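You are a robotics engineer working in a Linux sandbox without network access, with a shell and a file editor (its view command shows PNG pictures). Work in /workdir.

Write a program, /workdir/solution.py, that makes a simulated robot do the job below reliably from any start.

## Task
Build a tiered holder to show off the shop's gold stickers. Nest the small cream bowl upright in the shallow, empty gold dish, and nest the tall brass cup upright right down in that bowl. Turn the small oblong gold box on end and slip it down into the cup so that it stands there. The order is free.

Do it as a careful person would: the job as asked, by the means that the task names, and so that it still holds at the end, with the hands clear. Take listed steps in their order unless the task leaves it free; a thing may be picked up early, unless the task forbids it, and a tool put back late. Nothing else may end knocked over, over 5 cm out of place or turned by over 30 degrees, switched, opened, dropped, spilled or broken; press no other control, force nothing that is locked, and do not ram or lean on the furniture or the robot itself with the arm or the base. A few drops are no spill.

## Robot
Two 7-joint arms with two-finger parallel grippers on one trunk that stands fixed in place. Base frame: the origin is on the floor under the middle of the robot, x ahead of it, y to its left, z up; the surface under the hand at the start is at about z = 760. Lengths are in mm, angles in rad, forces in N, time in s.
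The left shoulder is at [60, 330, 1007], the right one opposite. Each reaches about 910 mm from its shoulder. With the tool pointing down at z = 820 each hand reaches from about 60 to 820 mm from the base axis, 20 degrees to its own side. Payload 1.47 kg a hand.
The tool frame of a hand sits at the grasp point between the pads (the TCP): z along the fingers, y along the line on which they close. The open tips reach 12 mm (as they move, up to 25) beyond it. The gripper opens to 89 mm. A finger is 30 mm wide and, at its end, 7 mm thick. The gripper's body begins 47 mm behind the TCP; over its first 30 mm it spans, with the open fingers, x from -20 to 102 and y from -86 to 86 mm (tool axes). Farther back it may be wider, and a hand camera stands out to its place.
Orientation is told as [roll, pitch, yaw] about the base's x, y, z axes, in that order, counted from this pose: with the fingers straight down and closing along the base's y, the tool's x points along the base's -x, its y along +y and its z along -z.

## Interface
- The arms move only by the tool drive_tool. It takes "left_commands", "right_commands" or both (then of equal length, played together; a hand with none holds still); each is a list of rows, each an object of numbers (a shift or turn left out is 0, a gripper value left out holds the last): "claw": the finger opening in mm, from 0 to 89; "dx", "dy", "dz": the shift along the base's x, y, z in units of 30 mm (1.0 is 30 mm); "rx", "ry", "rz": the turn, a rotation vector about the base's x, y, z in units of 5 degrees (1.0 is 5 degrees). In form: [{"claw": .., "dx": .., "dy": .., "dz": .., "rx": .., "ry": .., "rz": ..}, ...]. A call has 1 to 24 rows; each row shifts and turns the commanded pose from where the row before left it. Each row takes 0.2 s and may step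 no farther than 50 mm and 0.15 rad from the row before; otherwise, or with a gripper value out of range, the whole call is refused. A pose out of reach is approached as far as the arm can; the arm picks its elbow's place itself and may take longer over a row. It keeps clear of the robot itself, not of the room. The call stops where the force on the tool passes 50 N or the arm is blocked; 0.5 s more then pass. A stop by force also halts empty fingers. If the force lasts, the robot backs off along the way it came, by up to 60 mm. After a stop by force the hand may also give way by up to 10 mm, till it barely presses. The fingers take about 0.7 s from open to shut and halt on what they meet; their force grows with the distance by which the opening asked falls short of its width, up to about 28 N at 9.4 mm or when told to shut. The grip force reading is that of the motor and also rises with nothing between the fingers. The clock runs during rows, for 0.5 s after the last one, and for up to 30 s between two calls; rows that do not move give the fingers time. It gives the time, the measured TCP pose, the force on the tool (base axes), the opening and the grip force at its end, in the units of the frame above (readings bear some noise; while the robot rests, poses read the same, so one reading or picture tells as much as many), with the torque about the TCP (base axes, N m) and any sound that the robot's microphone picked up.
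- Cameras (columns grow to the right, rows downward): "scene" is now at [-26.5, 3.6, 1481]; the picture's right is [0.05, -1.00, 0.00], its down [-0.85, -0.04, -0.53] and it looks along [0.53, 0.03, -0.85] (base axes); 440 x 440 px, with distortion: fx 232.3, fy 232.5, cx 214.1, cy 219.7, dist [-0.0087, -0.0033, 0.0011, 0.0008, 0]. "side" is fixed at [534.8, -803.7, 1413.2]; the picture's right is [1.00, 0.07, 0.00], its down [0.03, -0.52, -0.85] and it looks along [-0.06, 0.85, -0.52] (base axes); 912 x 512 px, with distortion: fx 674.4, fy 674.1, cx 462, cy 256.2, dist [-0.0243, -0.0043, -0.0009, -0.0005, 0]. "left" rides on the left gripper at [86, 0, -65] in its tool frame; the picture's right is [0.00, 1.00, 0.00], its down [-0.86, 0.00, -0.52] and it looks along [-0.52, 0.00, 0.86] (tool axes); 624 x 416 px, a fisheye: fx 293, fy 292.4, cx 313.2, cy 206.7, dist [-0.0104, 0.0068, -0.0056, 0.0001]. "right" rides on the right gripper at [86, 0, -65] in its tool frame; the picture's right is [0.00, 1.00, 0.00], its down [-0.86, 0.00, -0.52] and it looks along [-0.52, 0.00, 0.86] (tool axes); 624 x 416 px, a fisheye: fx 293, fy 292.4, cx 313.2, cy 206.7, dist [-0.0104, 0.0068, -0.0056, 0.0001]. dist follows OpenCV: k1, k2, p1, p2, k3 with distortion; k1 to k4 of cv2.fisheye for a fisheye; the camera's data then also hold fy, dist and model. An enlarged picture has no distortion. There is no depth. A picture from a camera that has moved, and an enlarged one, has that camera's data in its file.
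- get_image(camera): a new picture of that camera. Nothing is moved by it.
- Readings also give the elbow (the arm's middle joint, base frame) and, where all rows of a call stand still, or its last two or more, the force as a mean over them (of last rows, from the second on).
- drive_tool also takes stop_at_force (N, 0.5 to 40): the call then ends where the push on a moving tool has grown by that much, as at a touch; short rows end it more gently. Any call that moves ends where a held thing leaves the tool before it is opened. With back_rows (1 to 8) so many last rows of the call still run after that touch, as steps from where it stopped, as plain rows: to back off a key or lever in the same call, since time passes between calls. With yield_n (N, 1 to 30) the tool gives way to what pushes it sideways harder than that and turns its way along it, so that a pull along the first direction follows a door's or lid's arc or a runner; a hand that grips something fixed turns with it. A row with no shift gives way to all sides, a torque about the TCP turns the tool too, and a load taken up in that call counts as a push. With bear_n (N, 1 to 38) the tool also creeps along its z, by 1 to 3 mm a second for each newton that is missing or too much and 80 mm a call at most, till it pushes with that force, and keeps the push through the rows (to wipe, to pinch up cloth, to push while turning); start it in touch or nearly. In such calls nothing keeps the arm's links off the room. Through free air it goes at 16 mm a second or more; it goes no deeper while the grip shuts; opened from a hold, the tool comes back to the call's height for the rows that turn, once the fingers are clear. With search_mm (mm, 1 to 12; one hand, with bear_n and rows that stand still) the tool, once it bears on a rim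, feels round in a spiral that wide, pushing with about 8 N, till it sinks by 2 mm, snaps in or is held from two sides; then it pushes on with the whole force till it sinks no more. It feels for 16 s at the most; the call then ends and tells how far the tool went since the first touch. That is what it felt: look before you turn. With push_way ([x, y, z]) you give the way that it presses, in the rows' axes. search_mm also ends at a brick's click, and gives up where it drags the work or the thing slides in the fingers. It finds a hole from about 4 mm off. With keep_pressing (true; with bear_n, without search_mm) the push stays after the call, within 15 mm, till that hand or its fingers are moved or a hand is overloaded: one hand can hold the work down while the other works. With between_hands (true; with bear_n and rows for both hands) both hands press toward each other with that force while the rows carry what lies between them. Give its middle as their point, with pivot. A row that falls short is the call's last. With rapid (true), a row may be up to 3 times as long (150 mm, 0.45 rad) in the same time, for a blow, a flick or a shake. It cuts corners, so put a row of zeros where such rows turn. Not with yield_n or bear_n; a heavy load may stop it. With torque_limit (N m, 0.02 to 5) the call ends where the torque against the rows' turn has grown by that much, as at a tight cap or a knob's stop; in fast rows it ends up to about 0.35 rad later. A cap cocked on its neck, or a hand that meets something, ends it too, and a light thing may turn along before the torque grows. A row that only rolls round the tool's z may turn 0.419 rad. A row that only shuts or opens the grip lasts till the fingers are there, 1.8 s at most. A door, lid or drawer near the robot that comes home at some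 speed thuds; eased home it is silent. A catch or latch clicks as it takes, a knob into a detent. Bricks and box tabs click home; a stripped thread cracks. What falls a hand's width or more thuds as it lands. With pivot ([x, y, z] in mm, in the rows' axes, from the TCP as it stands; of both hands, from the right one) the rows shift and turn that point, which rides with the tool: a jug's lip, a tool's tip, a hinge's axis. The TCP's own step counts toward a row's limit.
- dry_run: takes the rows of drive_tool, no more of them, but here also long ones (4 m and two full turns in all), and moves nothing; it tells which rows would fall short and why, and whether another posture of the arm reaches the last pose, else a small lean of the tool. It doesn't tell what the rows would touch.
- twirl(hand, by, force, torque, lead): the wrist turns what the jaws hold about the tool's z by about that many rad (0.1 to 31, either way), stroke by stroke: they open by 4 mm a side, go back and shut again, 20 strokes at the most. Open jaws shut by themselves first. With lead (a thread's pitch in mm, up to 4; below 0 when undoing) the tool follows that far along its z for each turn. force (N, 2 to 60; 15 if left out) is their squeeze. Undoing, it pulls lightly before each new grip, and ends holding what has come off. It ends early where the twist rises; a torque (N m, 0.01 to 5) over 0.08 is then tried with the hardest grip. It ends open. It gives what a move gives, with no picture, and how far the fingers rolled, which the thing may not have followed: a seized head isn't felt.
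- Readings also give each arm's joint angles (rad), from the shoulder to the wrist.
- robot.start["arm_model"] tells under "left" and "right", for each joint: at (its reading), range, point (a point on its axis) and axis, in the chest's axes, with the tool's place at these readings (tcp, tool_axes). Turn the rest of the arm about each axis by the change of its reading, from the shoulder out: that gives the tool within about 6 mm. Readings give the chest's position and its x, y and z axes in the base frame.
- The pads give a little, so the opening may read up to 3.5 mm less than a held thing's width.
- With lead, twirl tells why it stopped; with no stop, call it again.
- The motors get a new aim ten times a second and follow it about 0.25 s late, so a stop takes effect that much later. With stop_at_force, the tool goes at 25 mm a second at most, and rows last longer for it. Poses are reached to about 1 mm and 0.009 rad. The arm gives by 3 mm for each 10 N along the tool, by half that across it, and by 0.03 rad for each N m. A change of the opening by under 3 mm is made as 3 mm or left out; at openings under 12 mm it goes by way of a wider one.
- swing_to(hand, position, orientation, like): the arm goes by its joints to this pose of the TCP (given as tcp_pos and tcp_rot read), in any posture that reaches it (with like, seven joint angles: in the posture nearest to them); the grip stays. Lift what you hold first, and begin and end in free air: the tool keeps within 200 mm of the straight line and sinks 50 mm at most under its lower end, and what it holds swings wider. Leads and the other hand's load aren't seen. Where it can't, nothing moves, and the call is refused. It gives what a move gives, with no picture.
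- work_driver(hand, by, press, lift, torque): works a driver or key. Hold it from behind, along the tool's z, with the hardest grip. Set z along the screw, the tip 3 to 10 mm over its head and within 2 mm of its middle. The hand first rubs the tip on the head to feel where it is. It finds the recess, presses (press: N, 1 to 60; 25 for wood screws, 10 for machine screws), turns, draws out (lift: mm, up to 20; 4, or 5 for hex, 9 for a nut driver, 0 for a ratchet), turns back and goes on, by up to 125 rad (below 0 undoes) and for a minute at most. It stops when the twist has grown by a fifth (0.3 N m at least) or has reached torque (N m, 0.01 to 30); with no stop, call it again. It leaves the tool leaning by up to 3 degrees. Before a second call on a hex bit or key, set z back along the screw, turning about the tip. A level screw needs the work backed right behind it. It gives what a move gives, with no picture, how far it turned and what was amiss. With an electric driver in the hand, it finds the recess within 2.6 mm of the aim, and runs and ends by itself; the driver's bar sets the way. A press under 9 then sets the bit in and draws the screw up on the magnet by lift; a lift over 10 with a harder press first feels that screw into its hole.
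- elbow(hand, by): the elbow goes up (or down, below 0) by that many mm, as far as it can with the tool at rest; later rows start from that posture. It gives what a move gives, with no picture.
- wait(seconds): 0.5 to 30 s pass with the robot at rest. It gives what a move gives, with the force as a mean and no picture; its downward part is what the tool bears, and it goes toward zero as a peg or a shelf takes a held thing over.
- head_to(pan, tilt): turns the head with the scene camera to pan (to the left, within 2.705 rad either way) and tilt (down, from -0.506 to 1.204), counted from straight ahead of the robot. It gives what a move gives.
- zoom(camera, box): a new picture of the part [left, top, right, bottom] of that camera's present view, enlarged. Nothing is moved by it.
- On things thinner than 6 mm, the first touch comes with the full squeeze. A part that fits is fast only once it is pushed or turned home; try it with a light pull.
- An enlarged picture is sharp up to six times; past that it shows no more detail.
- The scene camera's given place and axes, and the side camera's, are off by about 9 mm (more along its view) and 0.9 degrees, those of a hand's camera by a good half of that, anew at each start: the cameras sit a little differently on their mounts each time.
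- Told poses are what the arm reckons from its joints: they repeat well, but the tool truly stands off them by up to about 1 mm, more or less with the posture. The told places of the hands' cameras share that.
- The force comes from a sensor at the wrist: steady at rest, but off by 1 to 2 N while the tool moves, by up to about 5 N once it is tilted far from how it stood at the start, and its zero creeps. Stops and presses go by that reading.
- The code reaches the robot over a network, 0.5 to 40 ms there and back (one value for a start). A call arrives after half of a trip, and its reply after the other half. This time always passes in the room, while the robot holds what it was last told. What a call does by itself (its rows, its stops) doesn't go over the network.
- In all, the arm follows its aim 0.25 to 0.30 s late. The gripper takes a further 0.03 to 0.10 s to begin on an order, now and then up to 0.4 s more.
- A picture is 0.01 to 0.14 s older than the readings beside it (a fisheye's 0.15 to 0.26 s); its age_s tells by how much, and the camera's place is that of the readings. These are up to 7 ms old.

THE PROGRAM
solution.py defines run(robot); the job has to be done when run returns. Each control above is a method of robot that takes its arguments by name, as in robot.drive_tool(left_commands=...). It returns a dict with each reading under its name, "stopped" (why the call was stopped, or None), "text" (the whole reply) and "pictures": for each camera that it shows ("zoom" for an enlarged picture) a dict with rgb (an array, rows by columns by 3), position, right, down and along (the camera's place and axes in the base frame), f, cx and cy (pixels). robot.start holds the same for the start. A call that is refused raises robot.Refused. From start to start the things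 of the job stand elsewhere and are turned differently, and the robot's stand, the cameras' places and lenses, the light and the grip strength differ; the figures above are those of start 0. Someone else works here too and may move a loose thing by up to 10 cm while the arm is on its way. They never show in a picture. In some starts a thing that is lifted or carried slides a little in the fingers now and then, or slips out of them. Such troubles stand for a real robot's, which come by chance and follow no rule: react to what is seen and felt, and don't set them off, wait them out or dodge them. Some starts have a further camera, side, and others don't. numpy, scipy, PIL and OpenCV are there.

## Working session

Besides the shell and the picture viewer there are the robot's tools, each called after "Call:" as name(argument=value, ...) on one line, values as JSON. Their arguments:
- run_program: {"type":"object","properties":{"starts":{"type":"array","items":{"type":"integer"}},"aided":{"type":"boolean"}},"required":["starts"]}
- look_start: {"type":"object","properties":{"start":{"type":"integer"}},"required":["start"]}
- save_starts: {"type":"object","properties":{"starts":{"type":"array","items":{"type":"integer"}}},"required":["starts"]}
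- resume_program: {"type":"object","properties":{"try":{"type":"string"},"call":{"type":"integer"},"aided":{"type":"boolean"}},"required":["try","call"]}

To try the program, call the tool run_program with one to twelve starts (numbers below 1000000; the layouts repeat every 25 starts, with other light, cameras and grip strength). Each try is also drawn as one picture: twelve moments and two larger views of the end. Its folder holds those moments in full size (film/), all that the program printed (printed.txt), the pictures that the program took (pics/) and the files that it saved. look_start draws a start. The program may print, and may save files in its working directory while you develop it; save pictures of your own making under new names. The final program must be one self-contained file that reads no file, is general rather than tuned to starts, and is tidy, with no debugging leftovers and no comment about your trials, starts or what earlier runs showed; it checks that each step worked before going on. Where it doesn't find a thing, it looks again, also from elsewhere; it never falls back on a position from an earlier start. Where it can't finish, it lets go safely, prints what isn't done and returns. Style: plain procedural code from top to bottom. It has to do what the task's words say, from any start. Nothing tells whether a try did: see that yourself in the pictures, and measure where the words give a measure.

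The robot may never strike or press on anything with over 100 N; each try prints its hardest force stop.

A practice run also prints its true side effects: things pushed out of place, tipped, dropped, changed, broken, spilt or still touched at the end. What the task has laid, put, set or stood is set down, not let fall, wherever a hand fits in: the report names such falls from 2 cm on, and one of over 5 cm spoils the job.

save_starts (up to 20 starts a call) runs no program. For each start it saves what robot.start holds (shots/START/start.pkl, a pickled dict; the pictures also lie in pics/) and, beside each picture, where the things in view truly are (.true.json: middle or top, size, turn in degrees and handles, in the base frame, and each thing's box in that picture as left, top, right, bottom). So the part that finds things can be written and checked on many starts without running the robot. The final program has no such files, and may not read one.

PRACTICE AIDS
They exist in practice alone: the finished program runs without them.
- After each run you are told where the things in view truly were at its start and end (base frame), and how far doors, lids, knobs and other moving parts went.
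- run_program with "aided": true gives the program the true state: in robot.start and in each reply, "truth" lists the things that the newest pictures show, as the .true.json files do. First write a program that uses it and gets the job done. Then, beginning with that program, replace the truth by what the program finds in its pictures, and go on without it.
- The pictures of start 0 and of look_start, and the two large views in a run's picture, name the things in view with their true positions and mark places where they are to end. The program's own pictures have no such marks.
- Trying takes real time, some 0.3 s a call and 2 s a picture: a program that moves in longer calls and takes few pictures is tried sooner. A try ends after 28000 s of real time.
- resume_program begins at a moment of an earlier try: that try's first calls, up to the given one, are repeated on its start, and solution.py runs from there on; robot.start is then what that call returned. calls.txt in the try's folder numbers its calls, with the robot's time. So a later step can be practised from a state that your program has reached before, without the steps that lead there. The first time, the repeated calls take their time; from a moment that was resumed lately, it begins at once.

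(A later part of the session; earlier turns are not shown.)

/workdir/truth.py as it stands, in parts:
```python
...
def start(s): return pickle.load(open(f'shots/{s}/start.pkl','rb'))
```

View /workdir/v/a.png

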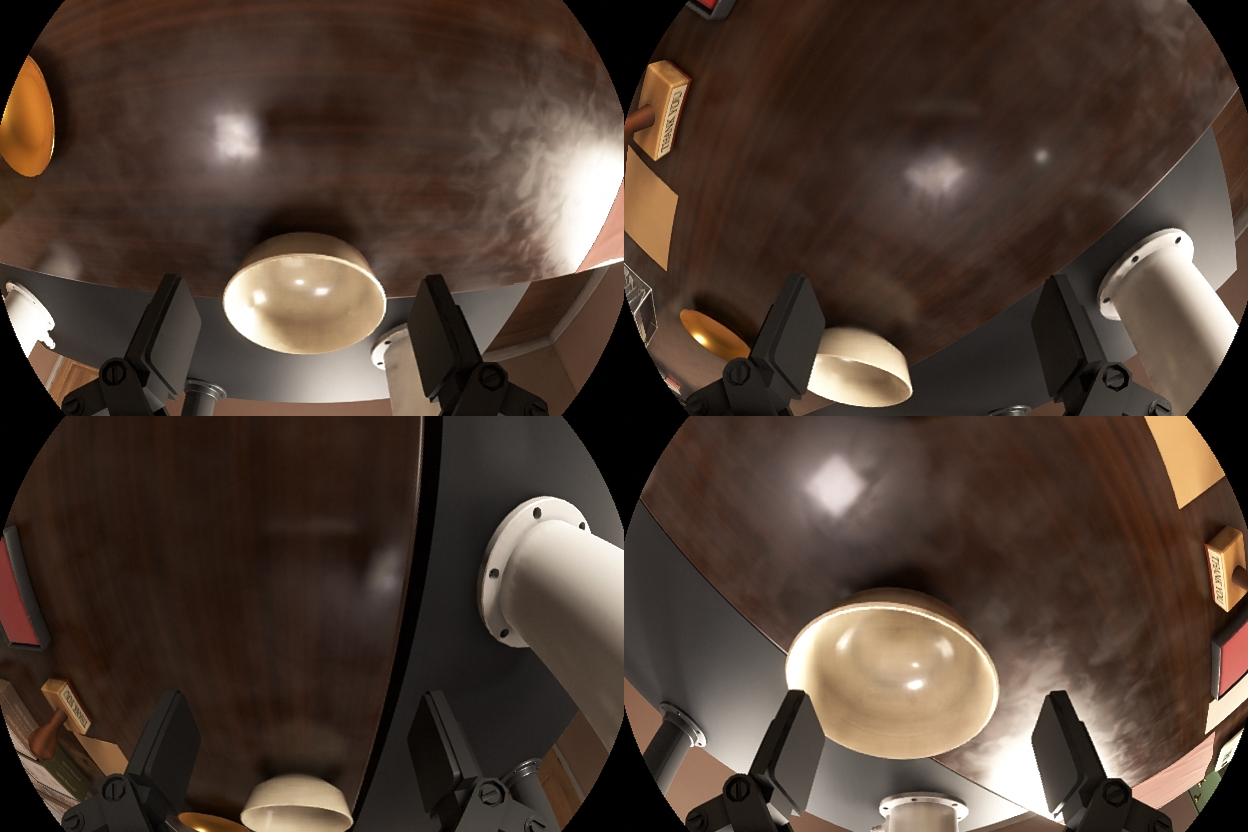

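```bash
cd /workdir; cat > e3.py <<'E'
import numpy as np, pickle
from scipy.spatial.transform import Rotation as Rot
DOWN=np.diag([-1.,1,-1]); SIDE={'left':1,'right':-1}
S={'T':{},'n':0}
def ori(a):
    return Rot.from_euler('ZYX',a,degrees=True).as_matrix()@DOWN
def pose(h):
    r=S['r']; return np.array(r[h+'_tcp_pos']), Rot.from_euler('xyz',r[h+'_tcp_rot']).as_matrix()@DOWN
def angles(h):
    a=np.degrees(S['r'][h+'_tcp_rot'])[::-1]; a[0]+=360*round((S[h]-a[0])/360); return a
def upd(r):
    if 'left_tcp_pos' in r: S['r']=r
    return r
def move(robot,h,p,a=None,claw=None,step=35,turn=7,**kw):
    p0,R0=pose(h); a0=angles(h); a=a0 if a is None else np.array(a,float); p=np.array(p,float)
    n=int(max(1,np.ceil(np.linalg.norm(p-p0)/step),np.ceil(np.linalg.norm(a-a0)/turn)))
    rows=[]
    for i in range(n):
        w=Rot.from_matrix(ori(a0+(a-a0)*(i+1)/n)@ori(a0+(a-a0)*i/n).T).as_rotvec()
        row=dict(zip(['dx','dy','dz','rx','ry','rz'],map(float,np.r_[(p-p0)/n/30,w/np.radians(5)])))
        if claw is not None: row['claw']=float(claw)
        rows.append(row)
    S[h]=a[0]
    for i in range(0,n,24):
        r=upd(robot.drive_tool(**{h+'_commands':rows[i:i+24]},**kw))
        if r['stopped']: print('stopped',r['stopped']); break
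    if np.linalg.norm(pose(h)[0]-p)>3 and not r['stopped']: print('SHORT',p,pose(h)[0],r['text'][:200])
    return r
def grip(robot,h,w,n=1):
    return upd(robot.drive_tool(**{h+'_commands':[{'claw':float(w)}]+[{}]*(n-1)}))
def show(h,tag=''):
    r=S['r']; print(tag,r['t'],r[h+'_tcp_pos'],angles(h).round(1),'F',r[h+'_wrist_force'],'M',r[h+'_moment'],'w',r[h+'_grip_width'],r[h+'_grasp_force'],'q',np.round(r[h+'_joint angles'],2))
def snap(robot,cam,name,box=None):
    upd(robot.wait(seconds=0.5))
    r=robot.get_image(camera=cam) if box is None else robot.zoom(camera=cam,box=list(map(int,box)))
    pic=list(r['pictures'].values())[0]
    for t in r.get('truth',[]):
        if 'centre' in t: S['T'][t['name']]=t
    pickle.dump({'pic':pic,'T':S['T'],'r':{k:v for k,v in S['r'].items() if k!='pictures'}},open(name+'.pkl','wb'))
def tr(n): return np.array(S['T'][n]['centre'])
def tell(n): t=S['T'][n]; print('   TRUE',n,t['centre'],t['yaw'],t['tilt'],t['foot_top_z'])
def over(robot,h,xy,z,name,yaw=180,pitch=25):
    a=[SIDE[h]*yaw,pitch,0]
    move(robot,h,np.r_[xy[:2],z]-ori(a)@[86,0,-65],a); snap(robot,h,name)
def park(robot,h): move(robot,h,[330,SIDE[h]*470,1030],[SIDE[h]*180,0,0])
def run(robot):
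    S['r']=robot.start; S['left']=S['right']=0
    for t in robot.start['truth']:
        if 'centre' in t: S['T'][t['name']]=t
    pickle.dump(robot.start,open('start.pkl','wb'))
    park(robot,'left')
    for h in ['right','left']:
        s=SIDE[h]
        for i,(p,a) in enumerate([([520,150,1000],[20,0,0]),([560,120,1000],[100,0,0]),([560,220,1000],[250,0,0]),([520,100,1020],[180,30,0]),([670,60,960],[180,40,0])]):
            if h=='right' and i==0: move(robot,h,[450,s*200,1030])
            move(robot,h,[p[0],s*p[1],p[2]],[s*a[0],a[1],0]); show(h,f'cal{i}'); snap(robot,h,f'cal_{h}{i}')
        move(robot,h,[320,s*120,1060],[s*180,20,0]); snap(robot,h,f'wide_{h}')
        park(robot,h)
    upd(robot.head_to(pan=0,tilt=1.0)); snap(robot,'scene','scene0'); snap(robot,'scene','scene0z',[110,140,330,300])
    # bowl
    h='right'
    over(robot,h,tr('coin dish'),1000,'dish_over'); over(robot,h,tr('small bowl'),1020,'bowl_over')
    a=[-270,0,-12]
    for k in range(2):
        c=tr('small bowl'); out=np.array([1.,0,0])
        g=np.r_[c[:2],815]+out*54.5
        move(robot,h,g-ori(a)[:,2]*45,a,claw=30); snap(robot,h,f'bowl_pre{k}')
    print('bowl tool z',ori(a)[:,2])
    move(robot,h,g,stop_at_force=5); show(h,'down'); grip(robot,h,0); show(h,'shut')
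    move(robot,h,g+[0,0,30],step=15); snap(robot,h,'bowl_held'); show(h,'lift'); tell('small bowl')
    off=pose(h)[0]-tr('small bowl')
    move(robot,h,np.r_[tr('coin dish')[:2]+off[:2],855],step=25); snap(robot,h,'bowl_above'); tell('small bowl'); tell('coin dish')
    move(robot,h,pose(h)[0]+np.r_[(tr('coin dish')-tr('small bowl'))[:2],-20]); 
    move(robot,h,pose(h)[0]-[0,0,30],stop_at_force=2,step=3); show(h,'set'); snap(robot,h,'bowl_set'); tell('small bowl'); tell('coin dish')
    grip(robot,h,25); move(robot,h,pose(h)[0]-ori(a)[:,2]*50,step=15)
    over(robot,h,tr('coin dish'),1020,'bowl_done'); tell('small bowl'); tell('coin dish')
    park(robot,h)
    # cup
    h='left'
    over(robot,h,tr('coin dish'),1020,'stack_over'); over(robot,h,tr('brass cup'),1060,'cup_over')
    a=[270,0,0]
    for k in range(2):
        c=tr('brass cup'); g=np.r_[c[:2],858]+out*42
        move(robot,h,g+[0,0,50],a,claw=30); snap(robot,h,f'cup_pre{k}')
    move(robot,h,g,stop_at_force=5); show(h,'down'); grip(robot,h,0); show(h,'shut')
    move(robot,h,g+[0,0,70],step=15); snap(robot,h,'cup_held'); show(h,'lift'); tell('brass cup')
    off=pose(h)[0]-tr('brass cup')
    move(robot,h,np.r_[tr('small bowl')[:2]+off[:2],928],step=25); snap(robot,h,'cup_above'); tell('small bowl'); tell('brass cup')
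    move(robot,h,pose(h)[0]+np.r_[(tr('small bowl')-tr('brass cup'))[:2],-40]); 
    move(robot,h,pose(h)[0]-[0,0,35],stop_at_force=2,step=3); show(h,'set'); snap(robot,h,'cup_set'); tell('brass cup'); tell('small bowl')
    grip(robot,h,25); move(robot,h,pose(h)[0]+[0,0,60],step=15)
    over(robot,h,tr('coin dish'),1080,'cup_done'); tell('brass cup'); tell('small bowl'); tell('coin dish')
    park(robot,h)
    # box
    b=tr('gold sticker box'); h='right' if b[1]<58 else 'left'; s=SIDE[h]
    yb=S['T']['gold sticker box']['yaw']+90; d=np.array([np.cos(np.radians(yb)),np.sin(np.radians(yb)),0])
    a=[s*180+yb,38,0]; g=np.r_[b[:2],792]-15*d
    move(robot,h,[560,s*100,1000],a,claw=60); move(robot,h,g+[-70,0,140]); snap(robot,h,'box_over')
    move(robot,h,g+[-25,0,60]); snap(robot,h,'box_pre'); snap(robot,'side','box_side'); show(h,'pre')
    move(robot,h,g,stop_at_force=5); show(h,'down'); grip(robot,h,0); show(h,'shut'); snap(robot,'side','box_side2');snap(robot,h,'box_shut')
    move(robot,h,g+[0,0,25],step=15); move(robot,h,g+[-25,0,70],step=15); snap(robot,h,'box_held'); show(h,'lift'); tell('gold sticker box')
    move(robot,h,[640,b[1]-30,890]); move(robot,h,[420,b[1]-30,960]);
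    spot=np.array([340,tr('coin dish')[1]+s*220])
    move(robot,h,np.r_[spot,930]); move(robot,h,np.r_[spot,860],[s*270,-52,0]); snap(robot,h,'box_turned'); show(h,'turned'); tell('gold sticker box')
    move(robot,h,np.r_[spot,815],stop_at_force=2,step=3); show(h,'set'); snap(robot,'side','box_side3'); tell('gold sticker box')
    grip(robot,h,60); move(robot,h,pose(h)[0]-pose(h)[1][:,2]*60,step=15); snap(robot,h,'box_stood'); tell('gold sticker box')
    move(robot,h,pose(h)[0]+[0,0,110]); over(robot,h,tr('gold sticker box'),1050,'box_end')
    b=tr('gold sticker box'); a=[s*180,0,0]; g=np.r_[b[:2],858]
    move(robot,h,g+[0,0,50],a,claw=55); snap(robot,h,'box_pre2')
    move(robot,h,g,stop_at_force=5); show(h,'down'); grip(robot,h,0); show(h,'shut')
    move(robot,h,g+[0,0,135],step=20); snap(robot,h,'box_held2'); show(h,'lift'); tell('gold sticker box')
    move(robot,h,np.r_[tr('brass cup')[:2],993]); snap(robot,h,'box_above'); move(robot,h,np.r_[tr('brass cup')[:2],895],step=15)
    move(robot,h,pose(h)[0]-[0,0,35],stop_at_force=2,step=3); show(h,'set')
    grip(robot,h,40); move(robot,h,pose(h)[0]+[0,0,60],step=15)
    over(robot,h,tr('coin dish'),1080,'all_done')
    for n in ['gold sticker box','brass cup','small bowl','coin dish']: tell(n)
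    park(robot,h); snap(robot,'scene','scene_end',[110,140,330,300])
E
cp e3.py solution.py; python3 -c "
from e3 import *
print(ori([-270,0,-12]).round(2)); print(ori([-270,-52,0]).round(2))"
```

```text
[[ 0.   -0.98  0.21]
 [-1.   -0.    0.  ]
 [ 0.   -0.21 -0.98]]
[[ 0.   -1.   -0.  ]
 [-0.62 -0.    0.79]
 [-0.79  0.   -0.62]]
```

```bash
cd /workdir; sed -i 's/a=\[-270,0,-12\]/a=[-270,0,12]/' e3.py; cp e3.py solution.py
```

```text
(no output)
```

Call:
run_program(starts=[1], aided=true)

```text
start 1: the program ran to its end; ended at 214 s after 164 calls; force stops 0; side effects: none; picture: runs/005_start1/film.png
truly, at the start (base frame, mm): small bowl middle [233.0, -161.0, 784.0], turned -96.0 degrees; coin dish top [356.0, 44.0, 762.0], turned 150.0 degrees; brass cup middle [323.0, 244.0, 810.0], turned 85.0 degrees; bead bowl top [233.0, -161.0, 765.0], turned -96.0 degrees; gold sticker box middle [817.0, -17.0, 775.0], turned -92.0 degrees; brass cup top [323.0, 244.0, 764.0], turned 85.0 degrees; sticker pack middle [496.0, 145.0, 817.0], turned -90.0 degrees; sticker pack middle [524.0, 150.0, 819.0], turned -90.0 degrees; sticker pack middle [538.0, 155.0, 821.0], turned -90.0 degrees; sticker pack middle [552.0, 163.0, 817.0], turned -90.0 degrees; sticker pack middle [566.0, 148.0, 817.0], turned -90.0 degrees; sticker pack middle [582.0, 132.0, 825.0], turned -90.0 degrees; sticker pack middle [595.0, 145.0, 819.0], turned -90.0 degrees; clear tray middle [552.0, 148.0, 785.0], turned -90.0 degrees; sticker pack middle [609.0, 134.0, 822.0], turned -90.0 degrees; coin dish middle [356.0, 44.0, 769.0], turned 150.0 degrees
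truly, at the end (base frame, mm): small bowl middle [357.0, 45.0, 788.0], turned -97.0 degrees; coin dish top [356.0, 44.0, 762.0], turned 150.0 degrees; brass cup middle [357.0, 45.0, 831.0], turned 87.0 degrees; bead bowl top [357.0, 45.0, 769.0], turned -97.0 degrees; gold sticker box middle [325.0, -180.0, 775.0], turned -116.0 degrees; brass cup top [357.0, 45.0, 785.0], turned 87.0 degrees; backing card middle [540.0, -460.0, 761.0], turned -92.0 degrees; wrapping cloth middle [339.0, -681.0, 760.0], its own corners [[183.0, -522.0, 761.0], [181.0, -825.0, 761.0], [485.0, -833.0, 761.0], [487.0, -531.0, 761.0]], 100% lying open; ink pad middle [540.0, -330.0, 768.0], turned -90.0 degrees; eraser middle [485.0, 675.0, 766.0], turned -20.0 degrees; wrapping drawer middle [380.0, -453.0, 659.0], slid to 0.0 (shut 0.0, open 300.0); polishing block middle [400.0, 750.0, 786.0], turned -90.0 degrees; wooden rubber stamp middle [490.0, -200.0, 799.0], turned -90.0 degrees; box lid middle [265.0, 835.0, 857.0], turned -87.0 degrees; sticker pack middle [496.0, 145.0, 817.0], turned -90.0 degrees; postal scale tare button middle [529.0, -755.0, 779.0], slid to -0.0 (shut 0.0, open 2.0)
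truly, parts that move: wrapping drawer slides from 0 (shut) to 300 (open) mm: 0 at the start, 0 to 0 on the way, 0 at the end; postal scale tare button slides from 0 (shut) to 2 (open) mm: -0 at the start, -0 to -0 on the way, -0 at the end; tape drawer slides from 0 (shut) to 300 (open) mm: 0 at the start, 0 to 0 on the way, 0 at the end
-0.3, -0.6] M [-0.04, -0.14, 0.05] w 60.0 0.0 q [ 3.06 -1.17 -2.13  1.2  -1.62  0.94  1.25]
down 153.5 [802.2, -16.4, 791.0] [-1.821e+02  3.790e+01 -1.000e-01] F [-0.2, 0.1, -0.2] M [-0.08, -0.09, 0.01] w 60.0 0.1 q [ 3.06 -1.52 -1.8   1.02 -2.01  1.06  1.16]
shut 155.2 [802.2, -16.5, 790.9] [-1.821e+02  3.790e+01 -1.000e-01] F [-0.2, 0.0, -0.3] M [-0.07, -0.09, 0.02] w 37.1 27.5 q [ 3.06 -1.52 -1.8   1.02 -2.    1.06  1.16]
lift 160.6 [776.8, -16.3, 862.2] [-1.821e+02  3.790e+01 -1.000e-01] F [-0.2, -0.2, -0.8] M [-0.05, -0.1, 0.03] w 37.1 27.4 q [ 2.96 -1.38 -1.75  1.21 -1.94  1.18  1.2 ]
   TRUE gold sticker box [792.0, -17.0, 846.0] -92.0 0 [831.0, 862.0]
stopped stopped in row 8 (right hand): the held thing left the tool; the commanded pose is now the measured one
turned 168.7 [340.5, -175.6, 903.0] [-2.164e+02  2.600e+00 -2.000e-01] F [-0.3, 0.4, -0.4] M [-0.06, -0.05, -0.02] w 0.0 22.7 q [ 1.95 -1.34 -1.11  2.56 -1.1   1.63  2.06]
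   TRUE gold sticker box [332.0, -170.0, 775.0] -116.0 0 [760.0, 791.0]
stopped stopped in row 6 (right hand): the force on the tool changed by as much as was asked; the commanded pose now lies on the row's line, as far along as the tool got
set 176.2 [340.5, -175.7, 815.9] [-2.164e+02  2.600e+00 -2.000e-01] F [-0.2, 0.1, 0.0] M [-0.03, -0.04, -0.02] w 0.0 23.0 q [ 1.94 -1.36 -1.38  2.66 -1.35  1.49  2.1 ]
   TRUE gold sticker box [332.0, -170.0, 775.0] -116.0 0 [760.0, 791.0]
   TRUE gold sticker box [325.0, -180.0, 775.0] -116.0 0 [760.0, 791.0]
down 190.4 [324.7, -180.1, 857.9] [-1.798e+02  0.000e+00  1.000e-01] F [-0.2, -0.1, -0.4] M [0.01, -0.05, -0.01] w 54.7 0.1 q [ 1.95 -1.54 -1.22  2.64 -1.25  1.71  1.48]
shut 191.6 [324.7, -180.1, 857.9] [-179.9    0.    -0.2] F [-0.5, -0.2, 0.0] M [0.02, -0.08, -0.02] w 0.0 22.6 q [ 1.94 -1.54 -1.22  2.65 -1.25  1.71  1.48]
lift 194.5 [324.4, -180.3, 993.0] [-1.798e+02  0.000e+00 -1.000e-01] F [-0.2, 0.1, -0.6] M [-0.01, -0.04, -0.03] w 0.0 22.8 q [ 2.06 -1.4  -0.87  2.4  -0.92  1.88  1.48]
   TRUE gold sticker box [325.0, -180.0, 775.0] -116.0 0 [760.0, 791.0]
set 203.4 [357.0, 45.0, 860.4] [-1.798e+02  0.000e+00 -1.000e-01] F [-0.3, 0.3, -0.1] M [-0.04, -0.06, -0.02] w 0.0 22.8 q [ 2.77 -1.19 -1.5   2.06 -1.2   1.45  1.68]
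   TRUE gold sticker box [325.0, -180.0, 775.0] -116.0 0 [760.0, 791.0]
   TRUE brass cup [357.0, 45.0, 831.0] 87.0 1 [780.0, 882.0]
   TRUE small bowl [357.0, 45.0, 788.0] -97.0 0 [764.0, 813.0]
   TRUE coin dish [356.0, 44.0, 769.0] 150.0 0 [760.0, 778.0]
```

```bash
cd /workdir; head -48 runs/005_start1/printed.txt | cut -c1-190; sed -n 1,200p runs/005_start1/calls.txt | sed -n 125,135p | cut -c1-200
```

```text
cal0 9.1 [520.6, -149.3, 1001.1] [-20.1   0.   -0.2] F [0.2, -0.3, 0.7] M [0.06, 0.02, 0.0] w 88.8 0.2 q [ 0.71  0.07 -0.34  1.86  0.02  1.21 -2.43]
cal1 13.0 [559.7, -120.3, 1000.3] [-100.4    0.     0. ] F [-0.2, -0.1, -0.2] M [0.02, -0.04, -0.01] w 88.8 0.0 q [ 0.74  0.24 -0.38  1.66  0.09  1.25 -1.06]
cal2 19.0 [559.4, -220.0, 1000.4] [-2.502e+02 -1.000e-01  4.000e-01] F [-0.1, 0.1, 0.3] M [-0.03, -0.02, -0.01] w 88.8 0.1 q [ 0.92  0.17 -0.76  1.79  0.12  1.24  1.35]
cal3 22.8 [519.3, -99.1, 1020.4] [-180.    30.3   -0.2] F [0.0, -0.3, -0.2] M [-0.01, -0.04, 0.05] w 88.8 0.0 q [ 1.1  -0.2  -0.53  2.23 -0.59  0.7   0.94]
cal4 25.4 [670.9, -60.1, 961.2] [-179.6   39.6    0.3] F [0.2, 0.1, 0.5] M [-0.09, -0.01, 0.01] w 88.8 0.1 q [ 0.98  0.4  -0.59  1.89 -0.32  0.31  0.78]
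cal0 38.3 [521.1, 149.9, 999.6] [20.   0.2  0. ] F [-0.1, 0.2, -0.3] M [-0.03, -0.01, 0.0] w 88.8 0.1 q [ 1.24  0.11 -0.91  1.87  0.09  1.21 -2.49]
cal1 42.3 [560.4, 119.9, 1000.5] [100.2  -0.2   0.2] F [0.0, 0.0, -0.3] M [-0.01, 0.01, 0.0] w 88.8 0.1 q [ 1.27  0.41 -1.06  1.64  0.36  1.32 -1.24]
cal2 48.3 [560.0, 218.6, 1000.0] [250.3   0.    0. ] F [0.0, 0.0, -0.3] M [-0.01, 0.01, -0.02] w 88.8 0.2 q [ 1.42  0.74 -1.61  1.75  0.74  1.47  0.93]
cal3 52.1 [520.1, 100.1, 1020.2] [1.801e+02 3.020e+01 1.000e-01] F [-0.4, -0.8, -0.4] M [0.08, -0.09, 0.07] w 88.8 0.1 q [ 2.24  0.73 -1.89  2.22  0.72  0.76  0.01]
cal4 55.0 [670.3, 59.2, 960.1] [179.7  39.9  -0.3] F [-0.8, -1.4, -0.4] M [0.12, -0.15, 0.14] w 88.8 0.1 q [ 1.52  0.8  -1.23  1.84  0.86  0.44 -0.04]
bowl tool z [-2.07911691e-01 -2.77555756e-17 -9.78147601e-01]
down 82.1 [287.6, -161.0, 815.4] [-2.70e+02  1.00e-01  1.21e+01] F [0.1, 0.3, -0.2] M [-0.01, 0.01, -0.01] w 29.6 0.1 q [ 1.15 -0.26 -0.61  2.73 -0.04  0.8   2.18]
shut 83.2 [287.6, -161.0, 815.3] [-270.     0.    11.9] F [-0.1, 0.1, -0.2] M [0.07, 0.06, -0.02] w 6.1 26.9 q [ 1.19 -0.26 -0.65  2.74 -0.07  0.8   2.2 ]
lift 85.2 [286.8, -161.2, 844.7] [-2.70e+02  1.00e-01  1.17e+01] F [-0.2, 0.0, -1.9] M [0.02, -0.1, -0.01] w 6.1 27.3 q [ 1.15 -0.36 -0.6   2.71 -0.11  0.91  2.25]
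   TRUE small bowl [233.0, -160.0, 813.0] -97.0 1 [788.0, 838.0]
   TRUE small bowl [356.0, 44.0, 823.0] -97.0 1 [798.0, 848.0]
   TRUE coin dish [356.0, 44.0, 769.0] 150.0 0 [760.0, 778.0]
stopped stopped in row 7 (right hand): the force on the tool changed by as much as was asked; the commanded pose now lies on the row's line, as far along as the tool got
set 91.5 [410.3, 43.3, 820.1] [-2.70e+02 -2.00e-01  1.17e+01] F [-0.1, 0.0, -1.6] M [0.01, -0.08, -0.02] w 6.1 27.5 q [ 1.22  0.48 -0.51  1.88  0.44  1.03  2.05]
   TRUE small bowl [356.0, 45.0, 789.0] -97.0 0 [764.0, 813.0]
   TRUE coin dish [356.0, 44.0, 769.0] 150.0 0 [760.0, 778.0]
   TRUE small bowl [357.0, 45.0, 788.0] -97.0 0 [764.0, 813.0]
   TRUE coin dish [356.0, 44.0, 769.0] 150.0 0 [760.0, 778.0]
down 118.8 [364.6, 244.6, 856.9] [269.8  -0.3   0. ] F [0.1, 0.0, -0.2] M [-0.01, 0.03, -0.02] w 29.6 0.1 q [ 2.06  1.21 -1.9   2.63  1.12  1.41  0.98]
shut 120.0 [364.7, 244.6, 856.9] [ 2.7e+02 -2.0e-01  0.0e+00] F [0.6, 0.5, 0.0] M [0.01, 0.02, -0.05] w 6.4 27.8 q [ 2.06  1.21 -1.9   2.63  1.12  1.41  0.98]
lift 122.5 [365.3, 243.7, 928.7] [ 2.7e+02 -3.0e-01  2.0e-01] F [-0.1, 0.0, -2.3] M [-0.01, -0.1, 0.0] w 6.4 27.9 q [ 2.06  1.2  -2.1   2.53  0.94  1.55  1.01]
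   TRUE brass cup [326.0, 244.0, 881.0] 84.0 0 [831.0, 932.0]
   TRUE small bowl [357.0, 45.0, 788.0] -97.0 0 [764.0, 813.0]
   TRUE brass cup [356.0, 45.0, 878.0] 88.0 1 [828.0, 929.0]
stopped stopped in row 4 (left hand): the force on the tool changed by as much as was asked; the commanded pose now lies on the row's line, as far along as the tool got
set 128.3 [396.4, 44.7, 880.9] [ 2.7e+02 -3.0e-01  1.0e-01] F [-0.3, 0.0, -2.0] M [-0.01, -0.09, -0.01] w 6.1 27.9 q [ 2.08  1.26 -1.77  2.18  1.21  1.55  1.44]
   TRUE brass cup [357.0, 45.0, 832.0] 88.0 0 [781.0, 882.0]
   TRUE small bowl [357.0, 45.0, 788.0] -97.0 0 [764.0, 813.0]
   TRUE brass cup [357.0, 45.0, 831.0] 87.0 1 [780.0, 883.0]
   TRUE small bowl [357.0, 45.0, 788.0] -97.0 0 [764.0, 813.0]
   TRUE coin dish [356.0, 44.0, 769.0] 150.0 0 [760.0, 778.0]
pre 149.5 [777.2, -16.2, 852.7] [-1.821e+02  3.790e+01 -1.000e-01] F [-0.2, -0.3, -0.6] M [-0.04, -0.14, 0.05] w 60.0 0.0 q [ 3.06 -1.17 -2.13  1.2  -1.62  0.94  1.25]
down 153.5 [802.2, -16.4, 791.0] [-1.821e+02  3.790e+01 -1.000e-01] F [-0.2, 0.1, -0.2] M [-0.08, -0.09, 0.01] w 60.0 0.1 q [ 3.06 -1.52 -1.8   1.02 -2.01  1.06  1.16]
shut 155.2 [802.2, -16.5, 790.9] [-1.821e+02  3.790e+01 -1.000e-01] F [-0.2, 0.0, -0.3] M [-0.07, -0.09, 0.02] w 37.1 27.5 q [ 3.06 -1.52 -1.8   1.02 -2.    1.06  1.16]
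lift 160.6 [776.8, -16.3, 862.2] [-1.821e+02  3.790e+01 -1.000e-01] F [-0.2, -0.2, -0.8] M [-0.05, -0.1, 0.03] w 37.1 27.4 q [ 2.96 -1.38 -1.75  1.21 -1.94  1.18  1.2 ]
   TRUE gold sticker box [792.0, -17.0, 846.0] -92.0 0 [831.0, 862.0]
stopped stopped in row 8 (right hand): the held thing left the tool; the commanded pose is now the measured one
turned 168.7 [340.5, -175.6, 903.0] [-2.164e+02  2.600e+00 -2.000e-01] F [-0.3, 0.4, -0.4] M [-0.06, -0.05, -0.02] w 0.0 22.7 q [ 1.95 -1.34 -1.11  2.56 -1.1   1.63  2.06]
   TRUE gold sticker box [332.0, -170.0, 775.0] -116.0 0 [760.0, 791.0]
stopped stopped in row 6 (right hand): the force on the tool changed by as much as was asked; the commanded pose now lies on the row's line, as far along as the tool got
set 176.2 [340.5, -175.7, 815.9] [-2.164e+02  2.600e+00 -2.000e-01] F [-0.2, 0.1, 0.0] M [-0.03, -0.04, -0.02] w 0.0 23.0 q [ 1.94 -1.36 -1.38  2.66 -1.35  1.49  2.1 ]
   TRUE gold sticker box [332.0, -170.0, 775.0] -116.0 0 [760.0, 791.0]
   TRUE gold sticker box [325.0, -180.0, 775.0] -116.0 0 [760.0, 791.0]
125 160.6 s get_image
126 162.2 s drive_tool
127 164.2 s drive_tool
128 165.7 s drive_tool
129 167.7 s drive_tool
130 168.7 s wait
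131 168.7 s get_image
132 174.1 s drive_tool
133 176.2 s drive_tool
134 177.2 s wait
135 177.2 s get_image
```

View /workdir/runs/005_start1/film.png

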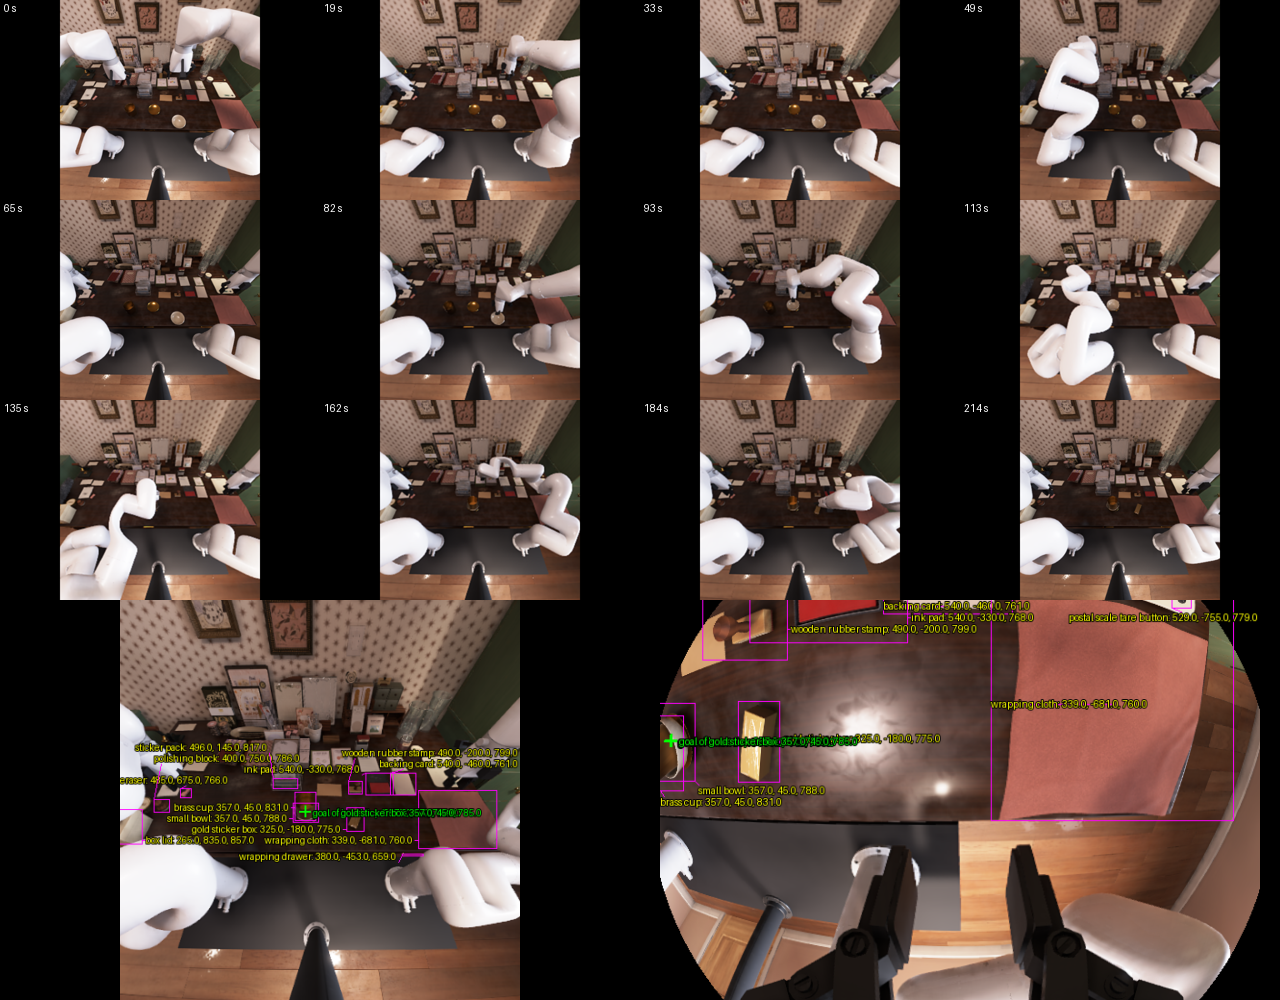

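```bash
cd /workdir; python3 - <<'E'
s=open('e3.py').read()
s=s.replace("def park(robot,h): move(robot,h,[330,SIDE[h]*470,1030],[SIDE[h]*180,0,0])",
'''def swing(robot,h,p,a):
    s=SIDE[h]; az=np.arctan2(330-s*p[1],p[0]-60)
    like=[az,0,0,2,0,1.2,az-np.pi+np.radians(s*a[0])]
    upd(robot.swing_to(hand=h,position=list(map(float,p)),orientation=np.radians(a[::-1]).tolist(),like=list(map(float,like)))); S[h]=a[0]
def park(robot,h): swing(robot,h,[330,SIDE[h]*470,1050],[SIDE[h]*180,0,0])''')
s=s.replace("            if h=='right' and i==0: move(robot,h,[450,s*200,1030])\n","")
s=s.replace("move(robot,h,[p[0],s*p[1],p[2]],[s*a[0],a[1],0]); show(h,f'cal{i}');","swing(robot,h,[p[0],s*p[1],p[2]],[s*a[0],a[1],0]);")
s=s.replace("move(robot,h,[320,s*120,1060],[s*180,20,0])","swing(robot,h,[320,s*120,1060],[s*180,20,0])")
s=s.replace("move(robot,h,[560,s*100,1000],a,claw=60)","swing(robot,h,[560,s*100,1000],a); grip(robot,h,60)")
s=s.replace("for k in range(2):","for k in range(2):")
s=s.replace("def show(h,tag=''):\n    r=S['r']; print(","def show(h,tag=''):\n    np.set_printoptions(suppress=True); r=S['r']; print(")
s=s.replace("print('stopped',r['stopped'])","print('stopped',r['t'],r['stopped'][:70])")
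s+="    print('\\n'*1500)\n"
open('e3.py','w').write(s)
E
cp e3.py solution.py
```

```text
(no output)
```

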